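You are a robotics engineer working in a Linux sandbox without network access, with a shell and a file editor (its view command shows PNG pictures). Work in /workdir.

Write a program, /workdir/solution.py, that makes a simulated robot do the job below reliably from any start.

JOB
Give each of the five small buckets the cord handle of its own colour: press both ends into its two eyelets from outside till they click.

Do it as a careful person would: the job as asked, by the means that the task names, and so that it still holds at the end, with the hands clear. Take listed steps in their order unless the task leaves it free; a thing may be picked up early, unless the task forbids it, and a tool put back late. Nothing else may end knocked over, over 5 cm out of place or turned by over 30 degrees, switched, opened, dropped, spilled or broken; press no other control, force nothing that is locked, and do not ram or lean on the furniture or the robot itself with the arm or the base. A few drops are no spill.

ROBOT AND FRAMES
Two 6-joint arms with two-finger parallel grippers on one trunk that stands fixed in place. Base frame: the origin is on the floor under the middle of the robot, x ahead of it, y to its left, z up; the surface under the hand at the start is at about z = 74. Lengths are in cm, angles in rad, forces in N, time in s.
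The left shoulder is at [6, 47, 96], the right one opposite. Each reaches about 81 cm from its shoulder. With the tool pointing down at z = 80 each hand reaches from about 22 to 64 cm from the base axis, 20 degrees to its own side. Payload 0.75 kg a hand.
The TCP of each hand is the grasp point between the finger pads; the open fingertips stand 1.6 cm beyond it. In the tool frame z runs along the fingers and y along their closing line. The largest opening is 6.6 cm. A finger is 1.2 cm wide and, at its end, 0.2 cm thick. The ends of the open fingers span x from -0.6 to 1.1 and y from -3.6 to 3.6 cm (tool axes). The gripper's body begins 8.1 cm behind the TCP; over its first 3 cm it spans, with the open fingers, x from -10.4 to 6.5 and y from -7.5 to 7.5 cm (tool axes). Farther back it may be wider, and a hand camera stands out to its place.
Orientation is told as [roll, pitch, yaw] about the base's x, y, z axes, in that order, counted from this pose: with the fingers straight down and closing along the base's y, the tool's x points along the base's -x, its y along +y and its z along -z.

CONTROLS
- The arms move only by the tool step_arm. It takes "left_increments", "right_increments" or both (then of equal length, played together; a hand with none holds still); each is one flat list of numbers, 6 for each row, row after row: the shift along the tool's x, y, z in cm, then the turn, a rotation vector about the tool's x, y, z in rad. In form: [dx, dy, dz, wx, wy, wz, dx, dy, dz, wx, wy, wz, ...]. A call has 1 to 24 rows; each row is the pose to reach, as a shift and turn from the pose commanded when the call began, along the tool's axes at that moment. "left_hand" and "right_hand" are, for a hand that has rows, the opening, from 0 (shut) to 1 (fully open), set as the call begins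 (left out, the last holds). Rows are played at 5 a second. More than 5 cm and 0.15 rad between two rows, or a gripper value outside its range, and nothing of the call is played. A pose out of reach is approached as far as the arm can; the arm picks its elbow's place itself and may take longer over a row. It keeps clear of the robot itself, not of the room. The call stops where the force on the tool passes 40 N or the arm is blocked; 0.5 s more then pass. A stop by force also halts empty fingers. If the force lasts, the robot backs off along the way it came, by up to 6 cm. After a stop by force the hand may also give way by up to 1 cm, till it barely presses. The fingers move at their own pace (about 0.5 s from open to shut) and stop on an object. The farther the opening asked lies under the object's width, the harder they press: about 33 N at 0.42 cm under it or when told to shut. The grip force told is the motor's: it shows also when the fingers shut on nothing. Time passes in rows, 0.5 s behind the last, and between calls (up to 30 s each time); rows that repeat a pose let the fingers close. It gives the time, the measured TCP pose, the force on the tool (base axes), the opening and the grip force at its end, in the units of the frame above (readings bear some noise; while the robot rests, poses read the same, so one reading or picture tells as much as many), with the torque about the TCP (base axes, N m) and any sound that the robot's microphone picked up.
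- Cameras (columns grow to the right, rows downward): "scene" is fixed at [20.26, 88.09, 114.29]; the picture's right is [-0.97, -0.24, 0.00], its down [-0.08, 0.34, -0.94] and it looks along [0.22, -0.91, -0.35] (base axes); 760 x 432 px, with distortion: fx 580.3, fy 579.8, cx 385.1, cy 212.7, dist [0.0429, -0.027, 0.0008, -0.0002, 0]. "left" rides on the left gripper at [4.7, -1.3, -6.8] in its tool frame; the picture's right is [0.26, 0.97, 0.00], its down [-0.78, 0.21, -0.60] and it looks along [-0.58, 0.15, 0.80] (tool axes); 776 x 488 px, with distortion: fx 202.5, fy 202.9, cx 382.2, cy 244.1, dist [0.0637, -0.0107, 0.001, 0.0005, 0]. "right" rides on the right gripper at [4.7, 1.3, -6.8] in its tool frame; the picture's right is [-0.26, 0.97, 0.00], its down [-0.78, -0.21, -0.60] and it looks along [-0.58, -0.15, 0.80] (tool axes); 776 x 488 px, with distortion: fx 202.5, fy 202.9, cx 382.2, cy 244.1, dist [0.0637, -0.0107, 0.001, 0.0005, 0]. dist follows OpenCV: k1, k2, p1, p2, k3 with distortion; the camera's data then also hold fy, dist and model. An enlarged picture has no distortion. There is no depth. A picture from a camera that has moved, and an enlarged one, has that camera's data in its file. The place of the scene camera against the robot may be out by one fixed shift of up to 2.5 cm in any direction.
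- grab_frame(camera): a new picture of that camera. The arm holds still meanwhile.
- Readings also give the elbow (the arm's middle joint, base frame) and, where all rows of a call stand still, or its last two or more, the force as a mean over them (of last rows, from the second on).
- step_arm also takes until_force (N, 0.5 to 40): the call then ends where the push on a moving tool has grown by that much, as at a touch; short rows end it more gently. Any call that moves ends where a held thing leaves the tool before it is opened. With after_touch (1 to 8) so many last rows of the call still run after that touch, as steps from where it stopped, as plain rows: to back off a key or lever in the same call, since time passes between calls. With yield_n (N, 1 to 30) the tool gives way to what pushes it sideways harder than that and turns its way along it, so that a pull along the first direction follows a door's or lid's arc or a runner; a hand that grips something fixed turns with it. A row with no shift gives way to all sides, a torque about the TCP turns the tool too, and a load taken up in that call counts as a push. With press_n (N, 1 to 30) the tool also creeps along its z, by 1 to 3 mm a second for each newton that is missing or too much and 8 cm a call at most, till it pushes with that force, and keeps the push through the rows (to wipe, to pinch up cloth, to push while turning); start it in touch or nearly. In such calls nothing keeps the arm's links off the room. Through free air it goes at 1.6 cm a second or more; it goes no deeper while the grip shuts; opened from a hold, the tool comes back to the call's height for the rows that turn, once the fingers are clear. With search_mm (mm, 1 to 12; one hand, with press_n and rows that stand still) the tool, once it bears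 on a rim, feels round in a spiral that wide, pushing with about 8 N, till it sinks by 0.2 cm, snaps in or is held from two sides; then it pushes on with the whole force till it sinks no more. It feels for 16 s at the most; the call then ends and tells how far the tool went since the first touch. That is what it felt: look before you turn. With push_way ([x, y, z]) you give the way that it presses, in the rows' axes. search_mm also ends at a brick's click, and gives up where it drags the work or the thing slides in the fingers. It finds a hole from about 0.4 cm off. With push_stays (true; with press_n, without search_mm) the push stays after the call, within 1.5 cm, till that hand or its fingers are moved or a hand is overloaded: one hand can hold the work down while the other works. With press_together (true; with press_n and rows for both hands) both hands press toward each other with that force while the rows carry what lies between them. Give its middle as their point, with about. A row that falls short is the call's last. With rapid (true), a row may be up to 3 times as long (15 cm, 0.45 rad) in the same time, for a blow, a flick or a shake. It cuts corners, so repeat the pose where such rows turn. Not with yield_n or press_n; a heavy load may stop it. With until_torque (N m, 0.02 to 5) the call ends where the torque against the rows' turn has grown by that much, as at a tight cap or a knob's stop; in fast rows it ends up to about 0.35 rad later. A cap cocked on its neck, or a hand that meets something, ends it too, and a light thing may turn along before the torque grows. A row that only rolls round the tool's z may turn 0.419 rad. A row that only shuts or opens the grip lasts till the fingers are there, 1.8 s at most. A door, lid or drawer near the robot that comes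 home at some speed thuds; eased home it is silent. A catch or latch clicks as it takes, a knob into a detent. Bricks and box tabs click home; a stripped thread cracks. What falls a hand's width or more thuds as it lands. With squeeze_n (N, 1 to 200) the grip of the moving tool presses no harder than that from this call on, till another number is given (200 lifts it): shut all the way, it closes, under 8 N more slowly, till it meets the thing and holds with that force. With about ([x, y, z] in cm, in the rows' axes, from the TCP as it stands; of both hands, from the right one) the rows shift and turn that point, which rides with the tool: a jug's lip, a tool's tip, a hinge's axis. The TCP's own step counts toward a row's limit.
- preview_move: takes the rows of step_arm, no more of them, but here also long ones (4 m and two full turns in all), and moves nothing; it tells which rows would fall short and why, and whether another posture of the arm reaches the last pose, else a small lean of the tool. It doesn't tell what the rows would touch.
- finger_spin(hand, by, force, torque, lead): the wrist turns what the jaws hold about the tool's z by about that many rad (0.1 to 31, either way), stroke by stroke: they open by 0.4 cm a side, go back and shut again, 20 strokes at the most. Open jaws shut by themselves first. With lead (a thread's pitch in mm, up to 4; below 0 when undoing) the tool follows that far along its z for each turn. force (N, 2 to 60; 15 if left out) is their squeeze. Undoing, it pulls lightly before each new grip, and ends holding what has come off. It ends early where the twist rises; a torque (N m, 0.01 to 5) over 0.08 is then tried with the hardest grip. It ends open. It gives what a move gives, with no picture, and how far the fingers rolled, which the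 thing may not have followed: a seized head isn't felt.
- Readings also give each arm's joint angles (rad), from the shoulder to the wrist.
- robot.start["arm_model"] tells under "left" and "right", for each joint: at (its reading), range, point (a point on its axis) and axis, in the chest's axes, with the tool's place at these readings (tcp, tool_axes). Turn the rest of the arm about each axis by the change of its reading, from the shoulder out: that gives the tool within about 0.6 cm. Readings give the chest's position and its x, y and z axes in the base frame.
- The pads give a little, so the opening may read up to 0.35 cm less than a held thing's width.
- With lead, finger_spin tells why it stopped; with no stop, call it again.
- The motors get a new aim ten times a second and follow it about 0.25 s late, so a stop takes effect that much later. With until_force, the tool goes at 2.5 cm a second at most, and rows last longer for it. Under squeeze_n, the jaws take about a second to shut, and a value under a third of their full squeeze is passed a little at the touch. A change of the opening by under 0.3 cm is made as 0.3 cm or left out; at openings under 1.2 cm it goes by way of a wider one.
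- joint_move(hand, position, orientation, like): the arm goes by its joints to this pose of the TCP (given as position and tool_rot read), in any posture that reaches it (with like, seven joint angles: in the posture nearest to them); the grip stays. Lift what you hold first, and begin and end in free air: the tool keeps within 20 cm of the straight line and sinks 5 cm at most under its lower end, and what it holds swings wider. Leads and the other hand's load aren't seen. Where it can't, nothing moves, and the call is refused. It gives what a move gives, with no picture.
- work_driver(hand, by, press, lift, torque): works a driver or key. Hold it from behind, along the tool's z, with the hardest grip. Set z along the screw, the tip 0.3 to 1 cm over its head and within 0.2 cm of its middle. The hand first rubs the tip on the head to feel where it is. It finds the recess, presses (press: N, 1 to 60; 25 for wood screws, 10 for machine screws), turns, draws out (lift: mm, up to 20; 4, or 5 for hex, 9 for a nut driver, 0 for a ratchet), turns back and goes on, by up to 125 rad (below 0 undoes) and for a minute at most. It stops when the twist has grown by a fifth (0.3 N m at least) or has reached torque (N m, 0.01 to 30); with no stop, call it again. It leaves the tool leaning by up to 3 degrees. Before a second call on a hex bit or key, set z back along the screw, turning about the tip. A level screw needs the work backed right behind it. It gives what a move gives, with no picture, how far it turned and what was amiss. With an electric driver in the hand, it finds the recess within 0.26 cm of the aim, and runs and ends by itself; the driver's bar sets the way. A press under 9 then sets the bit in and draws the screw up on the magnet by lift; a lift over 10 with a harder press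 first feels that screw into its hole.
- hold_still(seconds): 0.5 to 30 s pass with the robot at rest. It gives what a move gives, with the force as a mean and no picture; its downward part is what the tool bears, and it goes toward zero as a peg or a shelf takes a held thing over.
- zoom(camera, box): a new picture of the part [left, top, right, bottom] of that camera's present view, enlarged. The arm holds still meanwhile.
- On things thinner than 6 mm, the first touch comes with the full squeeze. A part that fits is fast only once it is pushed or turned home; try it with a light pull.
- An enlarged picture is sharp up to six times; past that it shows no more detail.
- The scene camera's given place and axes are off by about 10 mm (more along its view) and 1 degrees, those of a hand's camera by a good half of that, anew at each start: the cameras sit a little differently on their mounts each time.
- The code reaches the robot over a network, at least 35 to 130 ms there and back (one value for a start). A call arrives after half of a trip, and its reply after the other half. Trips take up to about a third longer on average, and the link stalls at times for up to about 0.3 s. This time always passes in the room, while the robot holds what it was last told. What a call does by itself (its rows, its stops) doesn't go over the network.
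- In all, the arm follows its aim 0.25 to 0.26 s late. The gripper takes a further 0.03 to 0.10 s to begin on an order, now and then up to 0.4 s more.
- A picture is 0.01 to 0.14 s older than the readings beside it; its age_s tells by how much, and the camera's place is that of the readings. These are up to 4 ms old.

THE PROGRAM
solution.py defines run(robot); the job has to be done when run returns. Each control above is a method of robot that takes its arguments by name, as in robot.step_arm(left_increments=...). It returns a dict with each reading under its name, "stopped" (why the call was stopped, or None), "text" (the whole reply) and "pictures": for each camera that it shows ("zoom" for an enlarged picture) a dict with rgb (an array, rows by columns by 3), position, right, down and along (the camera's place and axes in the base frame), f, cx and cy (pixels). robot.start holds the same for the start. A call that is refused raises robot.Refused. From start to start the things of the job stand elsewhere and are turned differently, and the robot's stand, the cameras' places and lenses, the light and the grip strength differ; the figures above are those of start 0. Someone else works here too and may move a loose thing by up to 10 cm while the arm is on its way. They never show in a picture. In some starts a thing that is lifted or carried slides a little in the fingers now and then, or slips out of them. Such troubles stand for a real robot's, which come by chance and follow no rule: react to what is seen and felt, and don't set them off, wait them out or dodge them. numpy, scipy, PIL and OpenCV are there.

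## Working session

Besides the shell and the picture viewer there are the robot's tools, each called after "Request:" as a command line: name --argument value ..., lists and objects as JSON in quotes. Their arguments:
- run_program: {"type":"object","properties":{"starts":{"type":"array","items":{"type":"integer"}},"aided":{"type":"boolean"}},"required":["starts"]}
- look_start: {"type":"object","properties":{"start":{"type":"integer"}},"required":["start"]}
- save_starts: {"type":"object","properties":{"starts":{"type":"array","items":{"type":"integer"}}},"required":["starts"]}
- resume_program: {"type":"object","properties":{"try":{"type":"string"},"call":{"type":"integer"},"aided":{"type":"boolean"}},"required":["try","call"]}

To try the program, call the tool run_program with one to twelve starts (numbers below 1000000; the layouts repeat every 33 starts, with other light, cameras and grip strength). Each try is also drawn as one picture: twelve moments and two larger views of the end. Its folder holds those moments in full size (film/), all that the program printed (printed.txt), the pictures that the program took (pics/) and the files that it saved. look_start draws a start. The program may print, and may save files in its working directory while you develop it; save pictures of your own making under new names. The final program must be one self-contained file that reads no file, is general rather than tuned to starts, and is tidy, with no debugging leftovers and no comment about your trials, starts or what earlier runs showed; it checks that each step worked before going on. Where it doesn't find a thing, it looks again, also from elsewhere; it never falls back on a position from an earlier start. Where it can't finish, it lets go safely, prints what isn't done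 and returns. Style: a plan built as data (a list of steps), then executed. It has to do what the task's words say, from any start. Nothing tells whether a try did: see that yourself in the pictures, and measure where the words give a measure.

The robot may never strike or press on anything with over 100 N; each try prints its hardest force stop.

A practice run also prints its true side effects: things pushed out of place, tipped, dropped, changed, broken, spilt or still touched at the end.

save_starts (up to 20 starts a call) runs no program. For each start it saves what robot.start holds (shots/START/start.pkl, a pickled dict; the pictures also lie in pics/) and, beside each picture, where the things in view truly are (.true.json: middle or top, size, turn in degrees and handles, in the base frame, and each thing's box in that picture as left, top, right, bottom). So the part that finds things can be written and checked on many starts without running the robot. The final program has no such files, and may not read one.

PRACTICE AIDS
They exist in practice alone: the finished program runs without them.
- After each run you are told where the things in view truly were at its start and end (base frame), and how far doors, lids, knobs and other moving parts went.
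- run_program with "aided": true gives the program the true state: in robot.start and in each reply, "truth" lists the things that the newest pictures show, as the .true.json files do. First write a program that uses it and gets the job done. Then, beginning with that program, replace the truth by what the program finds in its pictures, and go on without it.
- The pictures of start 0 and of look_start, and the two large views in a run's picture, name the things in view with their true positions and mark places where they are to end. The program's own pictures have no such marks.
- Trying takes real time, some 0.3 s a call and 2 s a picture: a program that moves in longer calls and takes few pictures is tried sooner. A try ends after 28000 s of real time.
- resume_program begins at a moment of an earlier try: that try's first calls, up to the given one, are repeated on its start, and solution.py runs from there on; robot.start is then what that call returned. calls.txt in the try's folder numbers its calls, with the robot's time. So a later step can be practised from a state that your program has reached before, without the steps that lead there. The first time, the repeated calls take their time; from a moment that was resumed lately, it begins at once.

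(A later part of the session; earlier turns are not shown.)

Request:
run_program --starts '[222,223,224,225,226,227,228,229,230,231,234,246]'

```text
start 222: the program ran to its end; ended at 1136 s after 762 calls; force stops 0; side effects: none; picture: runs/046_start222/film.png
truly, at the start (base frame, cm): cord handle middle [40.1, -9.1, 74.3]; cord end middle [33.3, -14.5, 74.6], turned -33.0 degrees; cord end middle [37.2, -17.3, 74.6], turned 142.0 degrees; cord handle middle [40.4, -26.8, 74.3]; cord end middle [33.2, -31.8, 74.6], turned -37.0 degrees; cord end middle [37.0, -34.8, 74.6], turned 139.0 degrees; cord handle middle [40.9, 16.2, 74.3]; cord end middle [35.4, 23.1, 74.6], turned 18.0 degrees; cord end middle [40.0, 24.7, 74.6], turned -164.0 degrees; cord handle middle [39.3, 16.8, 74.3]; cord end middle [38.0, 32.2, 74.6], turned -179.0 degrees; cord end middle [44.2, 2.1, 74.6], turned 16.0 degrees; cord handle middle [38.3, -7.6, 74.3]; cord end middle [38.9, 1.1, 74.6], turned -17.0 degrees; cord end middle [43.4, -0.6, 74.6], turned 161.0 degrees; small bucket middle [55.6, -14.6, 79.4], turned -88.0 degrees
truly, at the end (base frame, cm): cord handle middle [60.1, 37.5, 79.2]; cord end middle [53.3, 39.7, 83.2], turned 95.0 degrees; cord end middle [66.5, 40.8, 83.2], turned 95.0 degrees; cord handle middle [56.5, 21.5, 79.1]; cord end middle [50.3, 24.8, 83.2], turned 82.0 degrees; cord end middle [63.4, 23.1, 83.2], turned 78.0 degrees; cord handle middle [58.6, 0.9, 79.8]; cord end middle [51.5, 2.8, 83.2], turned -80.0 degrees; cord end middle [64.6, 5.1, 83.2], turned -80.0 degrees; cord handle middle [57.9, -14.1, 79.3]; cord end middle [64.9, -16.1, 83.2], turned 98.0 degrees; cord end middle [51.7, -17.7, 83.2],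 turned 97.0 degrees; cord handle middle [56.5, -32.1, 79.6]; cord end middle [62.7, -36.0, 83.2], turned 83.0 degrees; cord end middle [49.5, -34.3, 83.2], turned 83.0 degrees; small bucket middle [56.1, -35.1, 79.4], turned -97.0 degrees

start 223: the program ran to its end; ended at 1169 s after 753 calls; force stops 0; side effects: none; picture: runs/046_start223/film.png
truly, at the start (base frame, cm): cord handle middle [24.2, -6.6, 74.3]; cord end middle [25.7, -15.1, 74.6], turned 28.0 degrees; cord end middle [30.0, -13.1, 74.6], turned -156.0 degrees; cord handle middle [23.0, -33.2, 74.3]; cord end middle [24.3, -41.8, 74.6], turned 26.0 degrees; cord end middle [28.6, -39.9, 74.6], turned -158.0 degrees; cord handle middle [41.8, 26.0, 74.3]; cord end middle [38.1, 32.3, 74.6], turned 40.0 degrees; cord end middle [41.9, 35.3, 74.6], turned -147.0 degrees; cord handle middle [26.2, 28.4, 74.3]; cord end middle [26.9, 37.1, 74.6], turned -18.0 degrees; cord end middle [31.4, 35.5, 74.6], turned 157.0 degrees; cord handle middle [28.1, 2.6, 74.3]; cord end middle [25.1, 10.8, 74.6], turned 7.0 degrees; cord end middle [29.9, 11.1, 74.6], turned -178.0 degrees; small bucket middle [46.5, 3.0, 79.4], turned -86.0 degrees
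truly, at the end (base frame, cm): cord handle middle [56.8, 39.7, 79.3]; cord end middle [63.8, 38.0, 83.2], turned -82.0 degrees; cord end middle [50.7, 36.1, 83.2], turned -82.0 degrees; cord handle middle [51.5, 16.6, 79.2]; cord end middle [45.2, 19.8, 83.2], turned 84.0 degrees; cord end middle [58.4, 18.5, 83.2], turned 84.0 degrees; cord handle middle [46.6, 5.9, 79.5]; cord end middle [53.1, 3.4, 83.2], turned 92.0 degrees; cord end middle [39.8, 2.9, 83.2], turned 92.0 degrees; cord handle middle [49.0, -10.9, 79.3]; cord end middle [43.2, -14.9, 83.2], turned 103.0 degrees; cord end middle [56.1, -11.9, 83.4], turned 103.0 degrees; cord handle middle [53.2, -35.3, 79.1]; cord end middle [59.3, -38.7, 83.2], turned -140.0 degrees; cord end middle [50.7, -28.6, 83.4], turned -140.0 degrees; small bucket middle [55.0, -33.6, 79.4], turned -140.0 degrees
Setback with the green handle in press_ends_in: the green bucket has slid from its place

start 224: the program ran to its end; ended at 1085 s after 678 calls; force stops 0; side effects: none; picture: runs/046_start224/film.png
truly, at the start (base frame, cm): cord handle middle [37.4, -4.5, 74.3]; cord end middle [34.2, -12.6, 74.6], turned -6.0 degrees; cord end middle [38.7, -13.1, 74.6], turned 174.0 degrees; cord handle middle [31.3, -23.6, 74.2]; cord end middle [32.7, -32.2, 74.6], turned -154.0 degrees; cord end middle [37.0, -30.1, 74.6], turned -154.0 degrees; cord handle middle [44.1, 21.8, 74.3]; cord end middle [40.2, 29.6, 74.6], turned 12.0 degrees; cord end middle [45.0, 30.5, 74.6], turned -172.0 degrees; cord handle middle [42.3, 43.0, 74.3]; cord end middle [40.8, 51.6, 74.6], turned -4.0 degrees; cord end middle [45.6, 51.1, 74.6], turned 172.0 degrees; cord handle middle [39.7, -5.1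, 74.3]; cord end middle [33.9, 1.5, 74.6], turned 24.0 degrees; cord end middle [38.5, 3.6, 74.6], turned -156.0 degrees; small bucket middle [60.2, -9.3, 79.4], turned -81.0 degrees
truly, at the end (base frame, cm): cord handle middle [55.8, 39.9, 79.2]; cord end middle [50.5, 44.5, 83.2], turned 70.0 degrees; cord end middle [63.0, 40.1, 83.2], turned 70.0 degrees; cord handle middle [58.8, 21.4, 79.5]; cord end middle [66.0, 20.9, 83.2], turned 62.0 degrees; cord end middle [54.3, 27.1, 83.2], turned 63.0 degrees; cord handle middle [57.6, 4.8, 79.7]; cord end middle [50.5, 6.8, 83.2], turned -81.0 degrees; cord end middle [63.6, 9.0, 83.2], turned -81.0 degrees; cord handle middle [59.6, -6.6, 79.3]; cord end middle [66.8, -7.2, 83.2], turned -72.0 degrees; cord end middle [54.3, -11.4, 83.2], turned 109.0 degrees; cord handle middle [62.5, -28.3, 79.2]; cord end middle [58.2, -22.5, 83.2], turned -122.0 degrees; small bucket middle [56.8, 42.3, 79.4], turned -110.0 degrees; small bucket middle [60.1, 24.0, 79.4], turned -118.0 degrees
Setback with the black handle in pick_cord: the black cord's end points the other way

start 225: the program ran to its end; ended at 1139 s after 702 calls; force stops 0; side effects: none; picture: runs/046_start225/film.png
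truly, at the start (base frame, cm): cord handle middle [35.8, -10.2, 74.3]; cord end middle [32.1, -18.1, 74.6], turned -4.0 degrees; cord end middle [36.8, -18.9, 74.6], turned 165.0 degrees; cord handle middle [31.5, -28.4, 74.3]; cord end middle [28.0, -36.3, 74.6], turned -6.0 degrees; cord end middle [32.7, -37.0, 74.6], turned 170.0 degrees; cord handle middle [47.1, 18.2, 74.3]; cord end middle [40.7, 24.1, 74.6], turned 34.0 degrees; cord end middle [44.8, 26.6, 74.6], turned -151.0 degrees; cord handle middle [28.8, 36.8, 74.3]; cord end middle [30.8, 45.3, 74.6], turned -27.0 degrees; cord end middle [35.0, 43.0, 74.6], turned 149.0 degrees; cord handle middle [36.9, 1.0, 74.3]; cord end middle [36.1, 9.7, 74.6], turned -5.0 degrees; cord end middle [40.8, 8.8, 74.6], turned 163.0 degrees; small bucket middle [55.1, -12.4, 79.4], turned -84.0 degrees
truly, at the end (base frame, cm): cord handle middle [48.1, 41.3, 79.3]; cord end middle [55.0, 43.3, 83.2], turned -52.0 degrees; cord end middle [44.6, 35.0, 83.2], turned -52.0 degrees; cord handle middle [54.2, 18.3, 79.2]; cord end middle [48.2, 22.0, 83.2], turned 79.0 degrees; cord end middle [61.2, 19.3, 83.5], turned -105.0 degrees; cord handle middle [51.6, 5.4, 79.9]; cord end middle [57.9, 1.4, 83.2], turned 83.0 degrees; cord end middle [44.7, 3.0, 83.2], turned 83.0 degrees; cord handle middle [55.4, -9.2, 79.3]; cord end middle [62.0, -12.4, 83.2], turned 89.0 degrees; cord end middle [48.7, -12.2, 83.2], turned 90.0 degrees; cord handle middle [51.8, -31.6, 79.4]; cord end middle [46.9, -26.3, 83.2], turned -115.0 degrees; small bucket middle [49.8, 39.1, 79.4], turned -51.0 degrees; small bucket middle [53.0, -28.9, 79.4], turned -114.0 degrees

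start 226: the program ran to its end; ended at 1142 s after 760 calls; force stops 0; side effects: none; picture: runs/046_start226/film.png
truly, at the start (base frame, cm): cord handle middle [29.0, -6.6, 74.3]; cord end middle [25.2, -14.4, 74.6], turned -11.0 degrees; cord end middle [29.7, -15.2, 74.6], turned 169.0 degrees; cord handle middle [25.5, -16.8, 74.3]; cord end middle [22.7, -25.1, 74.6], turned -1.0 degrees; cord end middle [27.5, -25.3, 74.6], turned 176.0 degrees; cord handle middle [31.5, 22.8, 74.3]; cord end middle [31.7, 31.5, 74.6], turned -9.0 degrees; cord end middle [36.3, 30.1, 74.6], turned 160.0 degrees; cord handle middle [29.9, 34.7, 74.3]; cord end middle [28.9, 42.0, 74.6], turned 15.0 degrees; cord end middle [33.6, 43.2, 74.6], turned -171.0 degrees; cord handle middle [23.1, 12.6, 74.3]; cord end middle [21.7, 21.2, 74.6], turned -5.0 degrees; cord end middle [26.5, 20.6, 74.6], turned 171.0 degrees; small bucket middle [51.0, -10.5, 79.4], turned -85.0 degrees
truly, at the end (base frame, cm): cord handle middle [53.0, 42.7, 79.1]; cord end middle [46.5, 40.0, 83.2], turned 133.0 degrees; cord end middle [56.2, 49.2, 83.2], turned 133.0 degrees; cord handle middle [51.8, 21.5, 79.2]; cord end middle [45.7, 25.1, 83.2], turned 81.0 degrees; cord end middle [58.8, 23.0, 83.2], turned 81.0 degrees; cord handle middle [47.6, 5.6, 79.3]; cord end middle [40.6, 7.2, 83.2], turned 95.0 degrees; cord end middle [53.6, 9.6, 83.2], turned -79.0 degrees; cord handle middle [51.3, -7.8, 79.4]; cord end middle [44.7, -10.5, 83.2], turned 89.0 degrees; cord handle middle [45.0, -31.6, 79.9]; cord end middle [41.2, -25.2, 83.2], turned -124.0 degrees; cord end middle [52.3, -32.6, 83.2], turned -124.0 degrees; small bucket middle [46.8, -28.9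, 79.4], turned -124.0 degrees; small bucket middle [51.3, 44.6, 79.4], turned -47.0 degrees
Setback with the black handle in take_both_ends: the plug has left the left hand

start 227: the program ran to its end; ended at 1547 s after 1033 calls; force stops 0; side effects: none; picture: runs/046_start227/film.png
truly, at the start (base frame, cm): cord handle middle [53.0, -29.4, 76.3]; cord end middle [49.8, -33.7, 74.6], turned -5.0 degrees; cord end middle [54.6, -34.2, 74.6], turned -6.0 degrees; cord handle middle [37.1, -37.3, 74.3]; cord end middle [36.1, -45.9, 74.6], turned 12.0 degrees; cord end middle [40.9, -45.2, 74.6], turned -173.0 degrees; cord handle middle [32.3, 3.7, 74.3]; cord end middle [28.5, 11.6, 74.6], turned 12.0 degrees; cord end middle [33.2, 12.4, 74.6], turned -172.0 degrees; cord handle middle [34.0, 28.0, 74.3]; cord end middle [30.0, 35.7, 74.6], turned 14.0 degrees; cord end middle [34.7, 36.7, 74.6], turned -171.0 degrees; cord handle middle [36.3, -19.6, 74.3]; cord end middle [36.0, -10.9, 74.6], turned -12.0 degrees; cord end middle [40.7, -12.0, 74.6], turned 164.0 degrees; small bucket middle [52.2, 11.8, 79.4], turned -88.0 degrees
truly, at the end (base frame, cm): cord handle middle [45.2, 32.8, 80.6]; cord end middle [52.3, 34.6, 83.2], turned 129.0 degrees; cord end middle [42.4, 25.7, 83.2], turned -48.0 degrees; cord handle middle [53.1, 9.2, 79.2]; cord end middle [46.1, 10.8, 83.2], turned 98.0 degrees; cord end middle [59.2, 12.8, 83.2], turned 98.0 degrees; cord handle middle [52.1, -4.7, 79.2]; cord end middle [45.3, -6.7, 83.2], turned 87.0 degrees; cord end middle [58.6, -7.5, 83.2], turned 87.0 degrees; cord handle middle [48.3, -16.8, 79.6]; cord end middle [55.5, -18.1, 83.3], turned 105.0 degrees; cord end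 middle [42.6, -21.4, 83.2], turned 104.0 degrees; cord handle middle [60.6, -40.5, 79.3]; cord end middle [54.1, -43.2, 83.2], turned 90.0 degrees; cord end middle [67.4, -43.3, 83.2], turned 90.0 degrees; small bucket middle [47.3, 30.1, 79.4], turned -48.0 degrees
Setback with the yellow handle in press_ends_in: the yellow bucket has slid from its place
Setback with the black handle in press_ends_in: the plug has shifted in the right hand
Setback with the green handle in press_ends_in: the green bucket has slid from its place

start 228: the program ran to its end; ended at 1259 s after 822 calls; force stops 0; side effects: none; picture: runs/046_start228/film.png
truly, at the start (base frame, cm): cord handle middle [44.6, -21.3, 74.3]; cord end middle [44.5, -29.1, 74.6], turned 1.0 degrees; cord end middle [49.1, -29.0, 74.6], turned -179.0 degrees; cord handle middle [33.8, -25.1, 74.3]; cord end middle [30.6, -33.2, 74.6], turned -3.0 degrees; cord end middle [35.4, -33.6, 74.6], turned 173.0 degrees; cord handle middle [43.5, 5.4, 74.3]; cord end middle [41.7, 12.3, 74.6], turned 26.0 degrees; cord end middle [46.0, 14.3, 74.6], turned -163.0 degrees; cord handle middle [39.3, 35.2, 74.3]; cord end middle [40.9, 43.8, 74.6], turned -25.0 degrees; cord end middle [45.2, 41.6, 74.6], turned 151.0 degrees; cord handle middle [34.2, -9.3, 74.3]; cord end middle [29.7, -1.8, 74.6], turned 17.0 degrees; cord end middle [34.4, -0.6, 74.6], turned -168.0 degrees; small bucket middle [51.6, -17.5, 79.4], turned -90.0 degrees
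truly, at the end (base frame, cm): cord handle middle [58.4, 37.3, 79.6]; cord end middle [55.9, 30.7, 83.6], turned 133.0 degrees; cord handle middle [54.9, 18.4, 79.3]; cord end middle [48.4, 15.4, 83.2], turned 91.0 degrees; cord end middle [61.7, 15.7, 83.2], turned -89.0 degrees; cord handle middle [51.6, 0.8, 79.6]; cord end middle [45.3, -3.2, 83.2], turned 101.0 degrees; cord handle middle [54.5, -13.0, 79.2]; cord end middle [47.6, -14.6, 83.2], turned 83.0 degrees; cord handle middle [45.7, -41.7, 79.2]; cord end middle [52.7, -43.3, 83.2], turned -123.0 degrees; cord end middle [41.8, -35.8, 83.5], turned -124.0 degrees; small bucket middle [47.2, -39.4, 79.5], turned -124.0 degrees; small bucket middle [60.6, 35.3, 79.5], turned -45.0 degrees; small bucket middle [55.1, 15.5, 79.4], turned -89.0 degrees; small bucket middle [54.2, -15.4, 79.4], turned -97.0 degrees

start 229: the program ran to its end; ended at 1177 s after 805 calls; force stops 0; side effects: none; picture: runs/046_start229/film.png
truly, at the start (base frame, cm): cord handle middle [37.9, 7.8, 74.3]; cord end middle [37.2, -1.4, 74.6], turned 38.0 degrees; cord end middle [41.0, 1.4, 74.6], turned -145.0 degrees; cord handle middle [29.7, -7.6, 74.3]; cord end middle [27.4, -16.0, 74.6], turned 2.0 degrees; cord end middle [32.2, -15.9, 74.6], turned 179.0 degrees; cord handle middle [39.1, 18.5, 74.3]; cord end middle [41.2, 26.2, 74.6], turned -33.0 degrees; cord end middle [45.1, 23.4, 74.6], turned 144.0 degrees; cord handle middle [39.4, 41.8, 74.3]; cord end middle [36.7, 50.1, 74.6], turned 4.0 degrees; cord end middle [41.5, 50.3, 74.6], turned 180.0 degrees; cord handle middle [31.8, 3.9, 74.3]; cord end middle [30.5, 11.2, 74.6], turned 13.0 degrees; cord end middle [35.3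, 12.1, 74.6], turned 19.0 degrees; small bucket middle [56.4, 30.9, 79.4], turned -111.0 degrees
truly, at the end (base frame, cm): cord handle middle [63.0, 44.2, 79.5]; cord end middle [56.2, 45.7, 83.4], turned -91.0 degrees; cord handle middle [55.2, 28.1, 79.3]; cord end middle [62.4, 28.6, 83.2], turned 70.0 degrees; cord end middle [49.9, 33.1, 83.2], turned 70.0 degrees; cord handle middle [52.2, 10.6, 79.5]; cord end middle [45.2, 12.5, 83.2], turned -84.0 degrees; cord end middle [58.4, 14.0, 83.3], turned -83.0 degrees; cord handle middle [56.9, -0.2, 79.4]; cord end middle [50.8, -4.0, 83.4], turned 100.0 degrees; cord end middle [63.9, -1.5, 83.4], turned 100.0 degrees; cord handle middle [53.7, -22.9, 79.5]; cord end middle [60.8, -23.8, 83.2], turned 106.0 degrees; cord end middle [48.0, -27.4, 83.2], turned 106.0 degrees; small bucket middle [56.1, 30.9, 79.4], turned -110.0 degrees; small bucket middle [54.4, -25.6, 79.4], turned -74.0 degrees

start 230: the program ran to its end; ended at 1052 s after 665 calls; force stops 0; side effects: none; picture: runs/046_start230/film.png
truly, at the start (base frame, cm): cord handle middle [39.8, -8.4, 74.3]; cord end middle [34.1, -15.2, 74.6], turned -20.0 degrees; cord end middle [38.5, -16.8, 74.6], turned -17.0 degrees; cord handle middle [38.8, -33.3, 74.3]; cord end middle [32.9, -39.7, 74.6], turned -24.0 degrees; cord end middle [37.2, -41.8, 74.6], turned 151.0 degrees; cord handle middle [30.0, 12.6, 74.3]; cord end middle [31.3, 21.2, 74.6], turned -23.0 degrees; cord end middle [35.7, 19.2, 74.6], turned 153.0 degrees; cord handle middle [37.7, 37.0, 74.3]; cord end middle [34.1, 44.9, 74.6], turned 11.0 degrees; cord end middle [38.8, 45.6, 74.6], turned -173.0 degrees; cord handle middle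 [39.8, -9.3, 74.4]; cord end middle [33.4, -3.3, 74.6], turned 25.0 degrees; cord end middle [37.6, -0.9, 74.6], turned 34.0 degrees; small bucket middle [52.1, 16.8, 79.4], turned -99.0 degrees
truly, at the end (base frame, cm): cord end middle [40.2, 31.5, 83.2], turned -70.0 degrees; cord handle middle [51.7, 13.8, 79.2]; cord end middle [58.8, 15.5, 83.2], turned -97.0 degrees; cord end middle [45.7, 17.7, 83.2], turned 80.0 degrees; cord handle middle [51.6, 0.5, 79.0]; cord end middle [45.7, -3.3, 83.2], turned 102.0 degrees; cord end middle [58.6, -0.5, 83.2], turned 103.0 degrees; cord handle middle [53.3, -16.7, 79.2]; cord end middle [60.5, -17.3, 83.2], turned 109.0 degrees; cord end middle [47.8, -21.3, 83.2], turned 107.0 degrees; cord handle middle [49.5, -37.9, 79.5]; cord end middle [56.5, -36.3, 83.1], turned -96.0 degrees; cord end middle [43.4, -34.3, 83.8], turned -98.0 degrees; small bucket middle [46.5, 33.6, 79.4], turned -71.0 degrees; small bucket middle [49.8, -35.2, 79.6], turned -99.0 degrees; small bucket middle [54.2, -19.3, 79.4], turned -72.0 degrees

start 231: the program ran to its end; ended at 1348 s after 877 calls; force stops 0; side effects: none; picture: runs/046_start231/film.png
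truly, at the start (base frame, cm): cord handle middle [31.6, -5.0, 74.3]; cord end middle [29.0, -13.3, 74.6], turned -2.0 degrees; cord end middle [33.6, -13.5, 74.6], turned 178.0 degrees; cord handle middle [32.6, -22.9, 74.3]; cord end middle [27.8, -30.1, 74.6], turned -16.0 degrees; cord end middle [32.4, -31.6, 74.6], turned 160.0 degrees; cord handle middle [31.4, 12.9, 74.3]; cord end middle [30.2, 21.5, 74.6], turned -6.0 degrees; cord end middle [35.0, 20.8, 74.6], turned 170.0 degrees; cord handle middle [30.3, 25.8, 74.3]; cord end middle [27.6, 34.1, 74.6], turned 4.0 degrees; cord end middle [32.4, 34.3, 74.6], turned 179.0 degrees; cord handle middle [36.1, -9.3, 74.3]; cord end middle [31.4, -2.0, 74.6], turned 18.0 degrees; cord end middle [36.1, -0.6, 74.6], turned -166.0 degrees; small bucket middle [51.0, 17.9, 79.4], turned -98.0 degrees
truly, at the end (base frame, cm): cord handle middle [45.7, 41.1, 79.3]; cord end middle [39.8, 37.0, 83.3], turned 94.0 degrees; cord end middle [52.8, 39.6, 83.2], turned -79.0 degrees; cord handle middle [50.8, 14.8, 79.6]; cord end middle [57.9, 16.7, 83.2], turned 79.0 degrees; cord end middle [44.9, 19.2, 83.2], turned 79.0 degrees; cord handle middle [52.2, 4.9, 79.0]; cord end middle [45.3, 2.9, 83.2], turned 86.0 degrees; cord end middle [58.5, 2.1, 83.2], turned 87.0 degrees; cord handle middle [55.0, -12.9, 79.3]; cord end middle [61.8, -15.7, 83.2], turned 91.0 degrees; cord end middle [48.5, -15.9, 83.2], turned 91.0 degrees; cord handle middle [43.0, -35.7, 79.3]; cord end middle [49.9, -36.5, 83.2], turned -120.0 degrees; cord end middle [38.4, -29.9, 83.2], turned -120.0 degrees; small bucket middle [44.2, -33.2, 79.4], turned -120.0 degrees
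Setback with the green handle in bring_bucket: the green bucket does not stand as it should
Setback with the green handle in press_ends_in: the green bucket has slid from its place

start 234: the program ran to its end; ended at 1657 s after 1201 calls; force stops 0; side effects: cord yellow a is still touched; cord yellow b is still touched; picture: runs/046_start234/film.png
truly, at the start (base frame, cm): cord handle middle [32.2, 7.9, 74.3]; cord end middle [29.6, 0.0, 74.6], turned -17.0 degrees; cord end middle [34.9, -0.9, 74.6], turned 10.0 degrees; cord handle middle [28.9, -21.4, 74.3]; cord end middle [28.0, -30.0, 74.6], turned 13.0 degrees; cord end middle [32.8, -29.2, 74.6], turned -172.0 degrees; cord handle middle [29.0, 16.0, 74.5]; cord end middle [29.6, 24.3, 74.6], turned -24.0 degrees; cord end middle [35.7, 16.6, 74.6], turned -140.0 degrees; cord handle middle [32.4, 51.0, 74.3]; cord end middle [30.0, 59.3, 74.6], turned 2.0 degrees; cord end middle [34.8, 59.3, 74.6], turned 178.0 degrees; cord handle middle [22.9, 7.8, 74.3]; cord end middle [24.7, 17.2, 74.6], turned -26.0 degrees; cord end middle [28.3, 13.4, 74.6], turned 160.0 degrees; small bucket middle [47.7, -4.1, 79.4], turned -73.0 degrees
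truly, at the end (base frame, cm): cord handle middle [45.9, 49.7, 79.0]; cord end middle [52.3, 46.4, 83.2], turned -94.0 degrees; cord end middle [39.0, 47.9, 83.2], turned -95.0 degrees; cord handle middle [49.4, 25.7, 79.3]; cord end middle [43.3, 29.5, 83.2], turned 81.0 degrees; cord handle middle [47.6, 10.2, 79.9]; cord end middle [40.5, 12.2, 83.2], turned -80.0 degrees; cord end middle [53.5, 14.6, 83.2], turned -80.0 degrees; cord handle middle [31.6, -0.1, 79.6]; cord end middle [34.4, 6.5, 83.5], turned -17.0 degrees; cord end middle [34.5, -6.8, 83.5], turned -180.0 degrees; small bucket middle [34.4, -0.2, 79.7], turned 0.0 degrees; small bucket middle [47.0, 13.4, 79.4], turned -80.0 degrees; small bucket middle [45.1, -21.8, 79.5], turned -108.0 degrees; small bucket middle [49.8, 28.5, 79.4], turned -99.0 degrees; handle leaflet middle [69.4, 22.0, 87.3], turned -91.0 degrees
Setback with the green handle in press_ends_in: the plug has shifted in the right hand
Setback with the black handle in take_both_ends: a move was cut short: stopped in row 5 (left hand): the arm was blocked; the commanded pose is now the measured one
Setback with the black handle in take_both_ends: a move was cut short: stopped in row 5 (left hand): the arm was blocked; the commanded pose is now the measured one
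Setback with the purple handle in take_both_ends: a move was cut short: stopped in row 4 (left hand): the arm was blocked; the commanded pose is now the measured one
Setback with the purple handle in take_both_ends: the fingers did not get the plug properly
Setback with the orange handle in take_both_ends: the fingers did not get the plug properly
", line 1889, in execute
    step(scene, bucket)
    ~~~~^^^^^^^^^^^^^^^
  File "solution.py", line 1774, in release_ends
    rig.play({arm: [arm.aim] * 4 for arm in arms}, PLUG_OPENING)
    ~~~~~~~~^^^^^^^^^^^^^^^^^^^^^^^^^^^^^^^^^^^^^^^^^^^^^^^^^^^^
  File "solution.py", line 328, in play
    self.take(self.robot.step_arm(**orders))
              ~~~~~~~~~~~~~~~~~~~^^^^^^^^^^
  File "solution.py", line 1933, in call
    if len(_log) > globals().get('_CAP', 1200): raise RuntimeError('dev cap')
                                                ^^^^^^^^^^^^^^^^^^^^^^^^^^^^^
RuntimeError: dev cap

start 246: the program ran to its end; ended at 1211 s after 729 calls; force stops 0; side effects: none; picture: runs/046_start246/film.png
truly, at the start (base frame, cm): cord handle middle [42.6, 0.4, 74.3]; cord end middle [36.7, -6.0, 74.6], turned -27.0 degrees; cord end middle [40.7, -8.1, 74.6], turned 152.0 degrees; cord handle middle [38.5, -37.7, 74.3]; cord end middle [38.1, -46.4, 74.6], turned 16.0 degrees; cord end middle [42.7, -45.3, 74.6], turned -169.0 degrees; cord handle middle [36.1, 14.2, 74.3]; cord end middle [38.8, 22.4, 74.6], turned -32.0 degrees; cord end middle [42.8, 19.7, 74.6], turned 143.0 degrees; cord handle middle [33.5, 43.3, 74.3]; cord end middle [37.1, 51.2, 74.6], turned -38.0 degrees; cord end middle [40.8, 48.2, 74.6], turned 138.0 degrees; cord handle middle [35.5, -4.1, 74.5]; cord end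 middle [37.1, -1.1, 74.6], turned 19.0 degrees; cord end middle [41.4, 1.0, 74.6], turned -160.0 degrees; small bucket middle [54.5, 22.1, 79.4], turned -103.0 degrees
truly, at the end (base frame, cm): cord handle middle [50.4, 42.0, 79.3]; cord end middle [44.1, 38.7, 83.3], turned -84.0 degrees; cord handle middle [53.9, 18.7, 79.8]; cord end middle [61.1, 19.7, 83.4], turned 71.0 degrees; cord handle middle [51.5, 7.1, 79.3]; cord end middle [44.5, 5.1, 83.2], turned 83.0 degrees; cord handle middle [59.0, -10.7, 79.9]; cord end middle [53.6, -15.8, 83.2], turned 108.0 degrees; cord handle middle [51.6, -33.8, 80.9]; cord end middle [58.1, -32.3, 83.2], turned -104.0 degrees; cord end middle [45.2, -29.0, 83.2], turned -104.0 degrees; small bucket middle [50.7, 39.4, 79.4], turned -84.0 degrees; small bucket middle [51.6, -30.6, 79.4], turned -104.0 degrees; small bucket middle [54.8, 21.8, 79.5], turned -108.0 degrees
Setback with the green handle in pick_cord: the green cord's end is not where it was
```

```bash
cd /workdir && ls && ls runs | tail -20 && wc -l src/*.py && cat dev/lg.sh && cat dev/final.py
```

```text
dev
pics
runs
shots
solution.py
src
start0
045_start225
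045_start226
045_start227
045_start228
045_start229
045_start230
045_start231
045_start232
046_start222
046_start223
046_start224
046_start225
046_start226
046_start227
046_start228
046_start229
046_start230
046_start231
046_start234
046_start246
   45 src/a_head.py
  327 src/b_arm.py
   82 src/c_view.py
  382 src/d_see.py
  202 src/e_survey.py
  197 src/f_plan.py
  682 src/g_job.py
 1917 total
#!/bin/bash
# lg.sh RUN from to [all]
awk -v a=$2 -v b=$3 '{n=substr($1,2)+0; if ($1 ~ /^\[/ && n>=a && n<=b) print}' /workdir/runs/$1/log.txt | ( [ -z "$4" ] && grep -v "  to " || cat ) | sed -E 's/ +/ /g; s/\[ /[/g; s/ \]/]/g; s/([0-9]\.[0-9][0-9])[0-9]+/\1/g; s/[()]//g' | cut -c1-190
import re,ast,glob,builtins
DOC='''"""Gives each of five small buckets the cord handle of its own colour.

The hand cameras first calibrate the arms and map the table. The plan is then a list of (step, bucket): pick up the
cord by one end, bring the bucket to a free spot, take a plug into each hand, press both into the eyelets from outside
till they click, let go and put the bucket back. Each step checks its result and raises Trouble if it failed; the plan
is then mended. Lengths are in cm, angles in rad and forces in N. A plug's or an eyelet's x axis is its axis of symmetry.
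"""
'''
TITLES={'a':None,'b':'Arms','c':'Cameras','d':'Finding things in pictures','e':'The map of the table','f':'Choosing grasps, places and ways','g':'The steps of the job'}
out=DOC
for f in sorted(glob.glob('/workdir/src/*.py')):
    lines=[l for l in open(f).read().split('\n') if not re.search(r'\bnote\(|\bcheckpoint\(|# DEV',l)]
    t=TITLES[f.split('/')[-1][0]]
    out+=(f'\n\n# ---- {t} ----\n\n' if t else '')+'\n'.join(lines).strip('\n')+'\n'
out=out.replace('\n\n\nSTEPS = ','\n\n\n# ---- The plan ----\n\nSTEPS = ')
tree=ast.parse(out)
open('/workdir/solution.py','w').write(out)
# unused-name checks
loads={n.id for n in ast.walk(tree) if isinstance(n,ast.Name) and isinstance(n.ctx,ast.Load)}
attrs={n.attr for n in ast.walk(tree) if isinstance(n,ast.Attribute) and isinstance(n.ctx,ast.Load)}
top=set()
for n in tree.body:
    if isinstance(n,(ast.FunctionDef,ast.ClassDef)): top.add(n.name)
    elif isinstance(n,(ast.Import,ast.ImportFrom)): top|={a.asname or a.name for a in n.names}
    elif isinstance(n,ast.Assign): top|={m.id for t in n.targets for m in ast.walk(t) if isinstance(m,ast.Name)}
print('unused top',top-loads-{'run'})
stores={n.id for n in ast.walk(tree) if isinstance(n,ast.Name) and isinstance(n.ctx,ast.Store)}|{n.arg for n in ast.walk(tree) if isinstance(n,ast.arg)}|{n.name for n in ast.walk(tree) if isinstance(n,(ast.FunctionDef,ast.ExceptHandler))}
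print('undefined',loads-stores-top-set(dir(builtins)))
for c in tree.body:
    if isinstance(c,ast.ClassDef):
        for m in c.body:
            if isinstance(m,ast.FunctionDef) and m.name not in attrs and not m.name.startswith('__'): print('unused method',c.name,m.name)
print('attrs never read',{n.attr for n in ast.walk(tree) if isinstance(n,ast.Attribute) and isinstance(n.ctx,ast.Store)}-attrs)
for fn in ast.walk(tree):
    if isinstance(fn,ast.FunctionDef):
        l={n.id for n in ast.walk(fn) if isinstance(n,ast.Name) and isinstance(n.ctx,ast.Load)}
        s={n.id for n in ast.walk(fn) if isinstance(n,ast.Name) and isinstance(n.ctx,ast.Store)}|{a.arg for a in fn.args.args}
        if s-l-{'_'}: print('unused in',fn.name,s-l-{'_'})
print(len(out.split('\n')),'lines; longest',max(map(len,out.split('\n'))))
```

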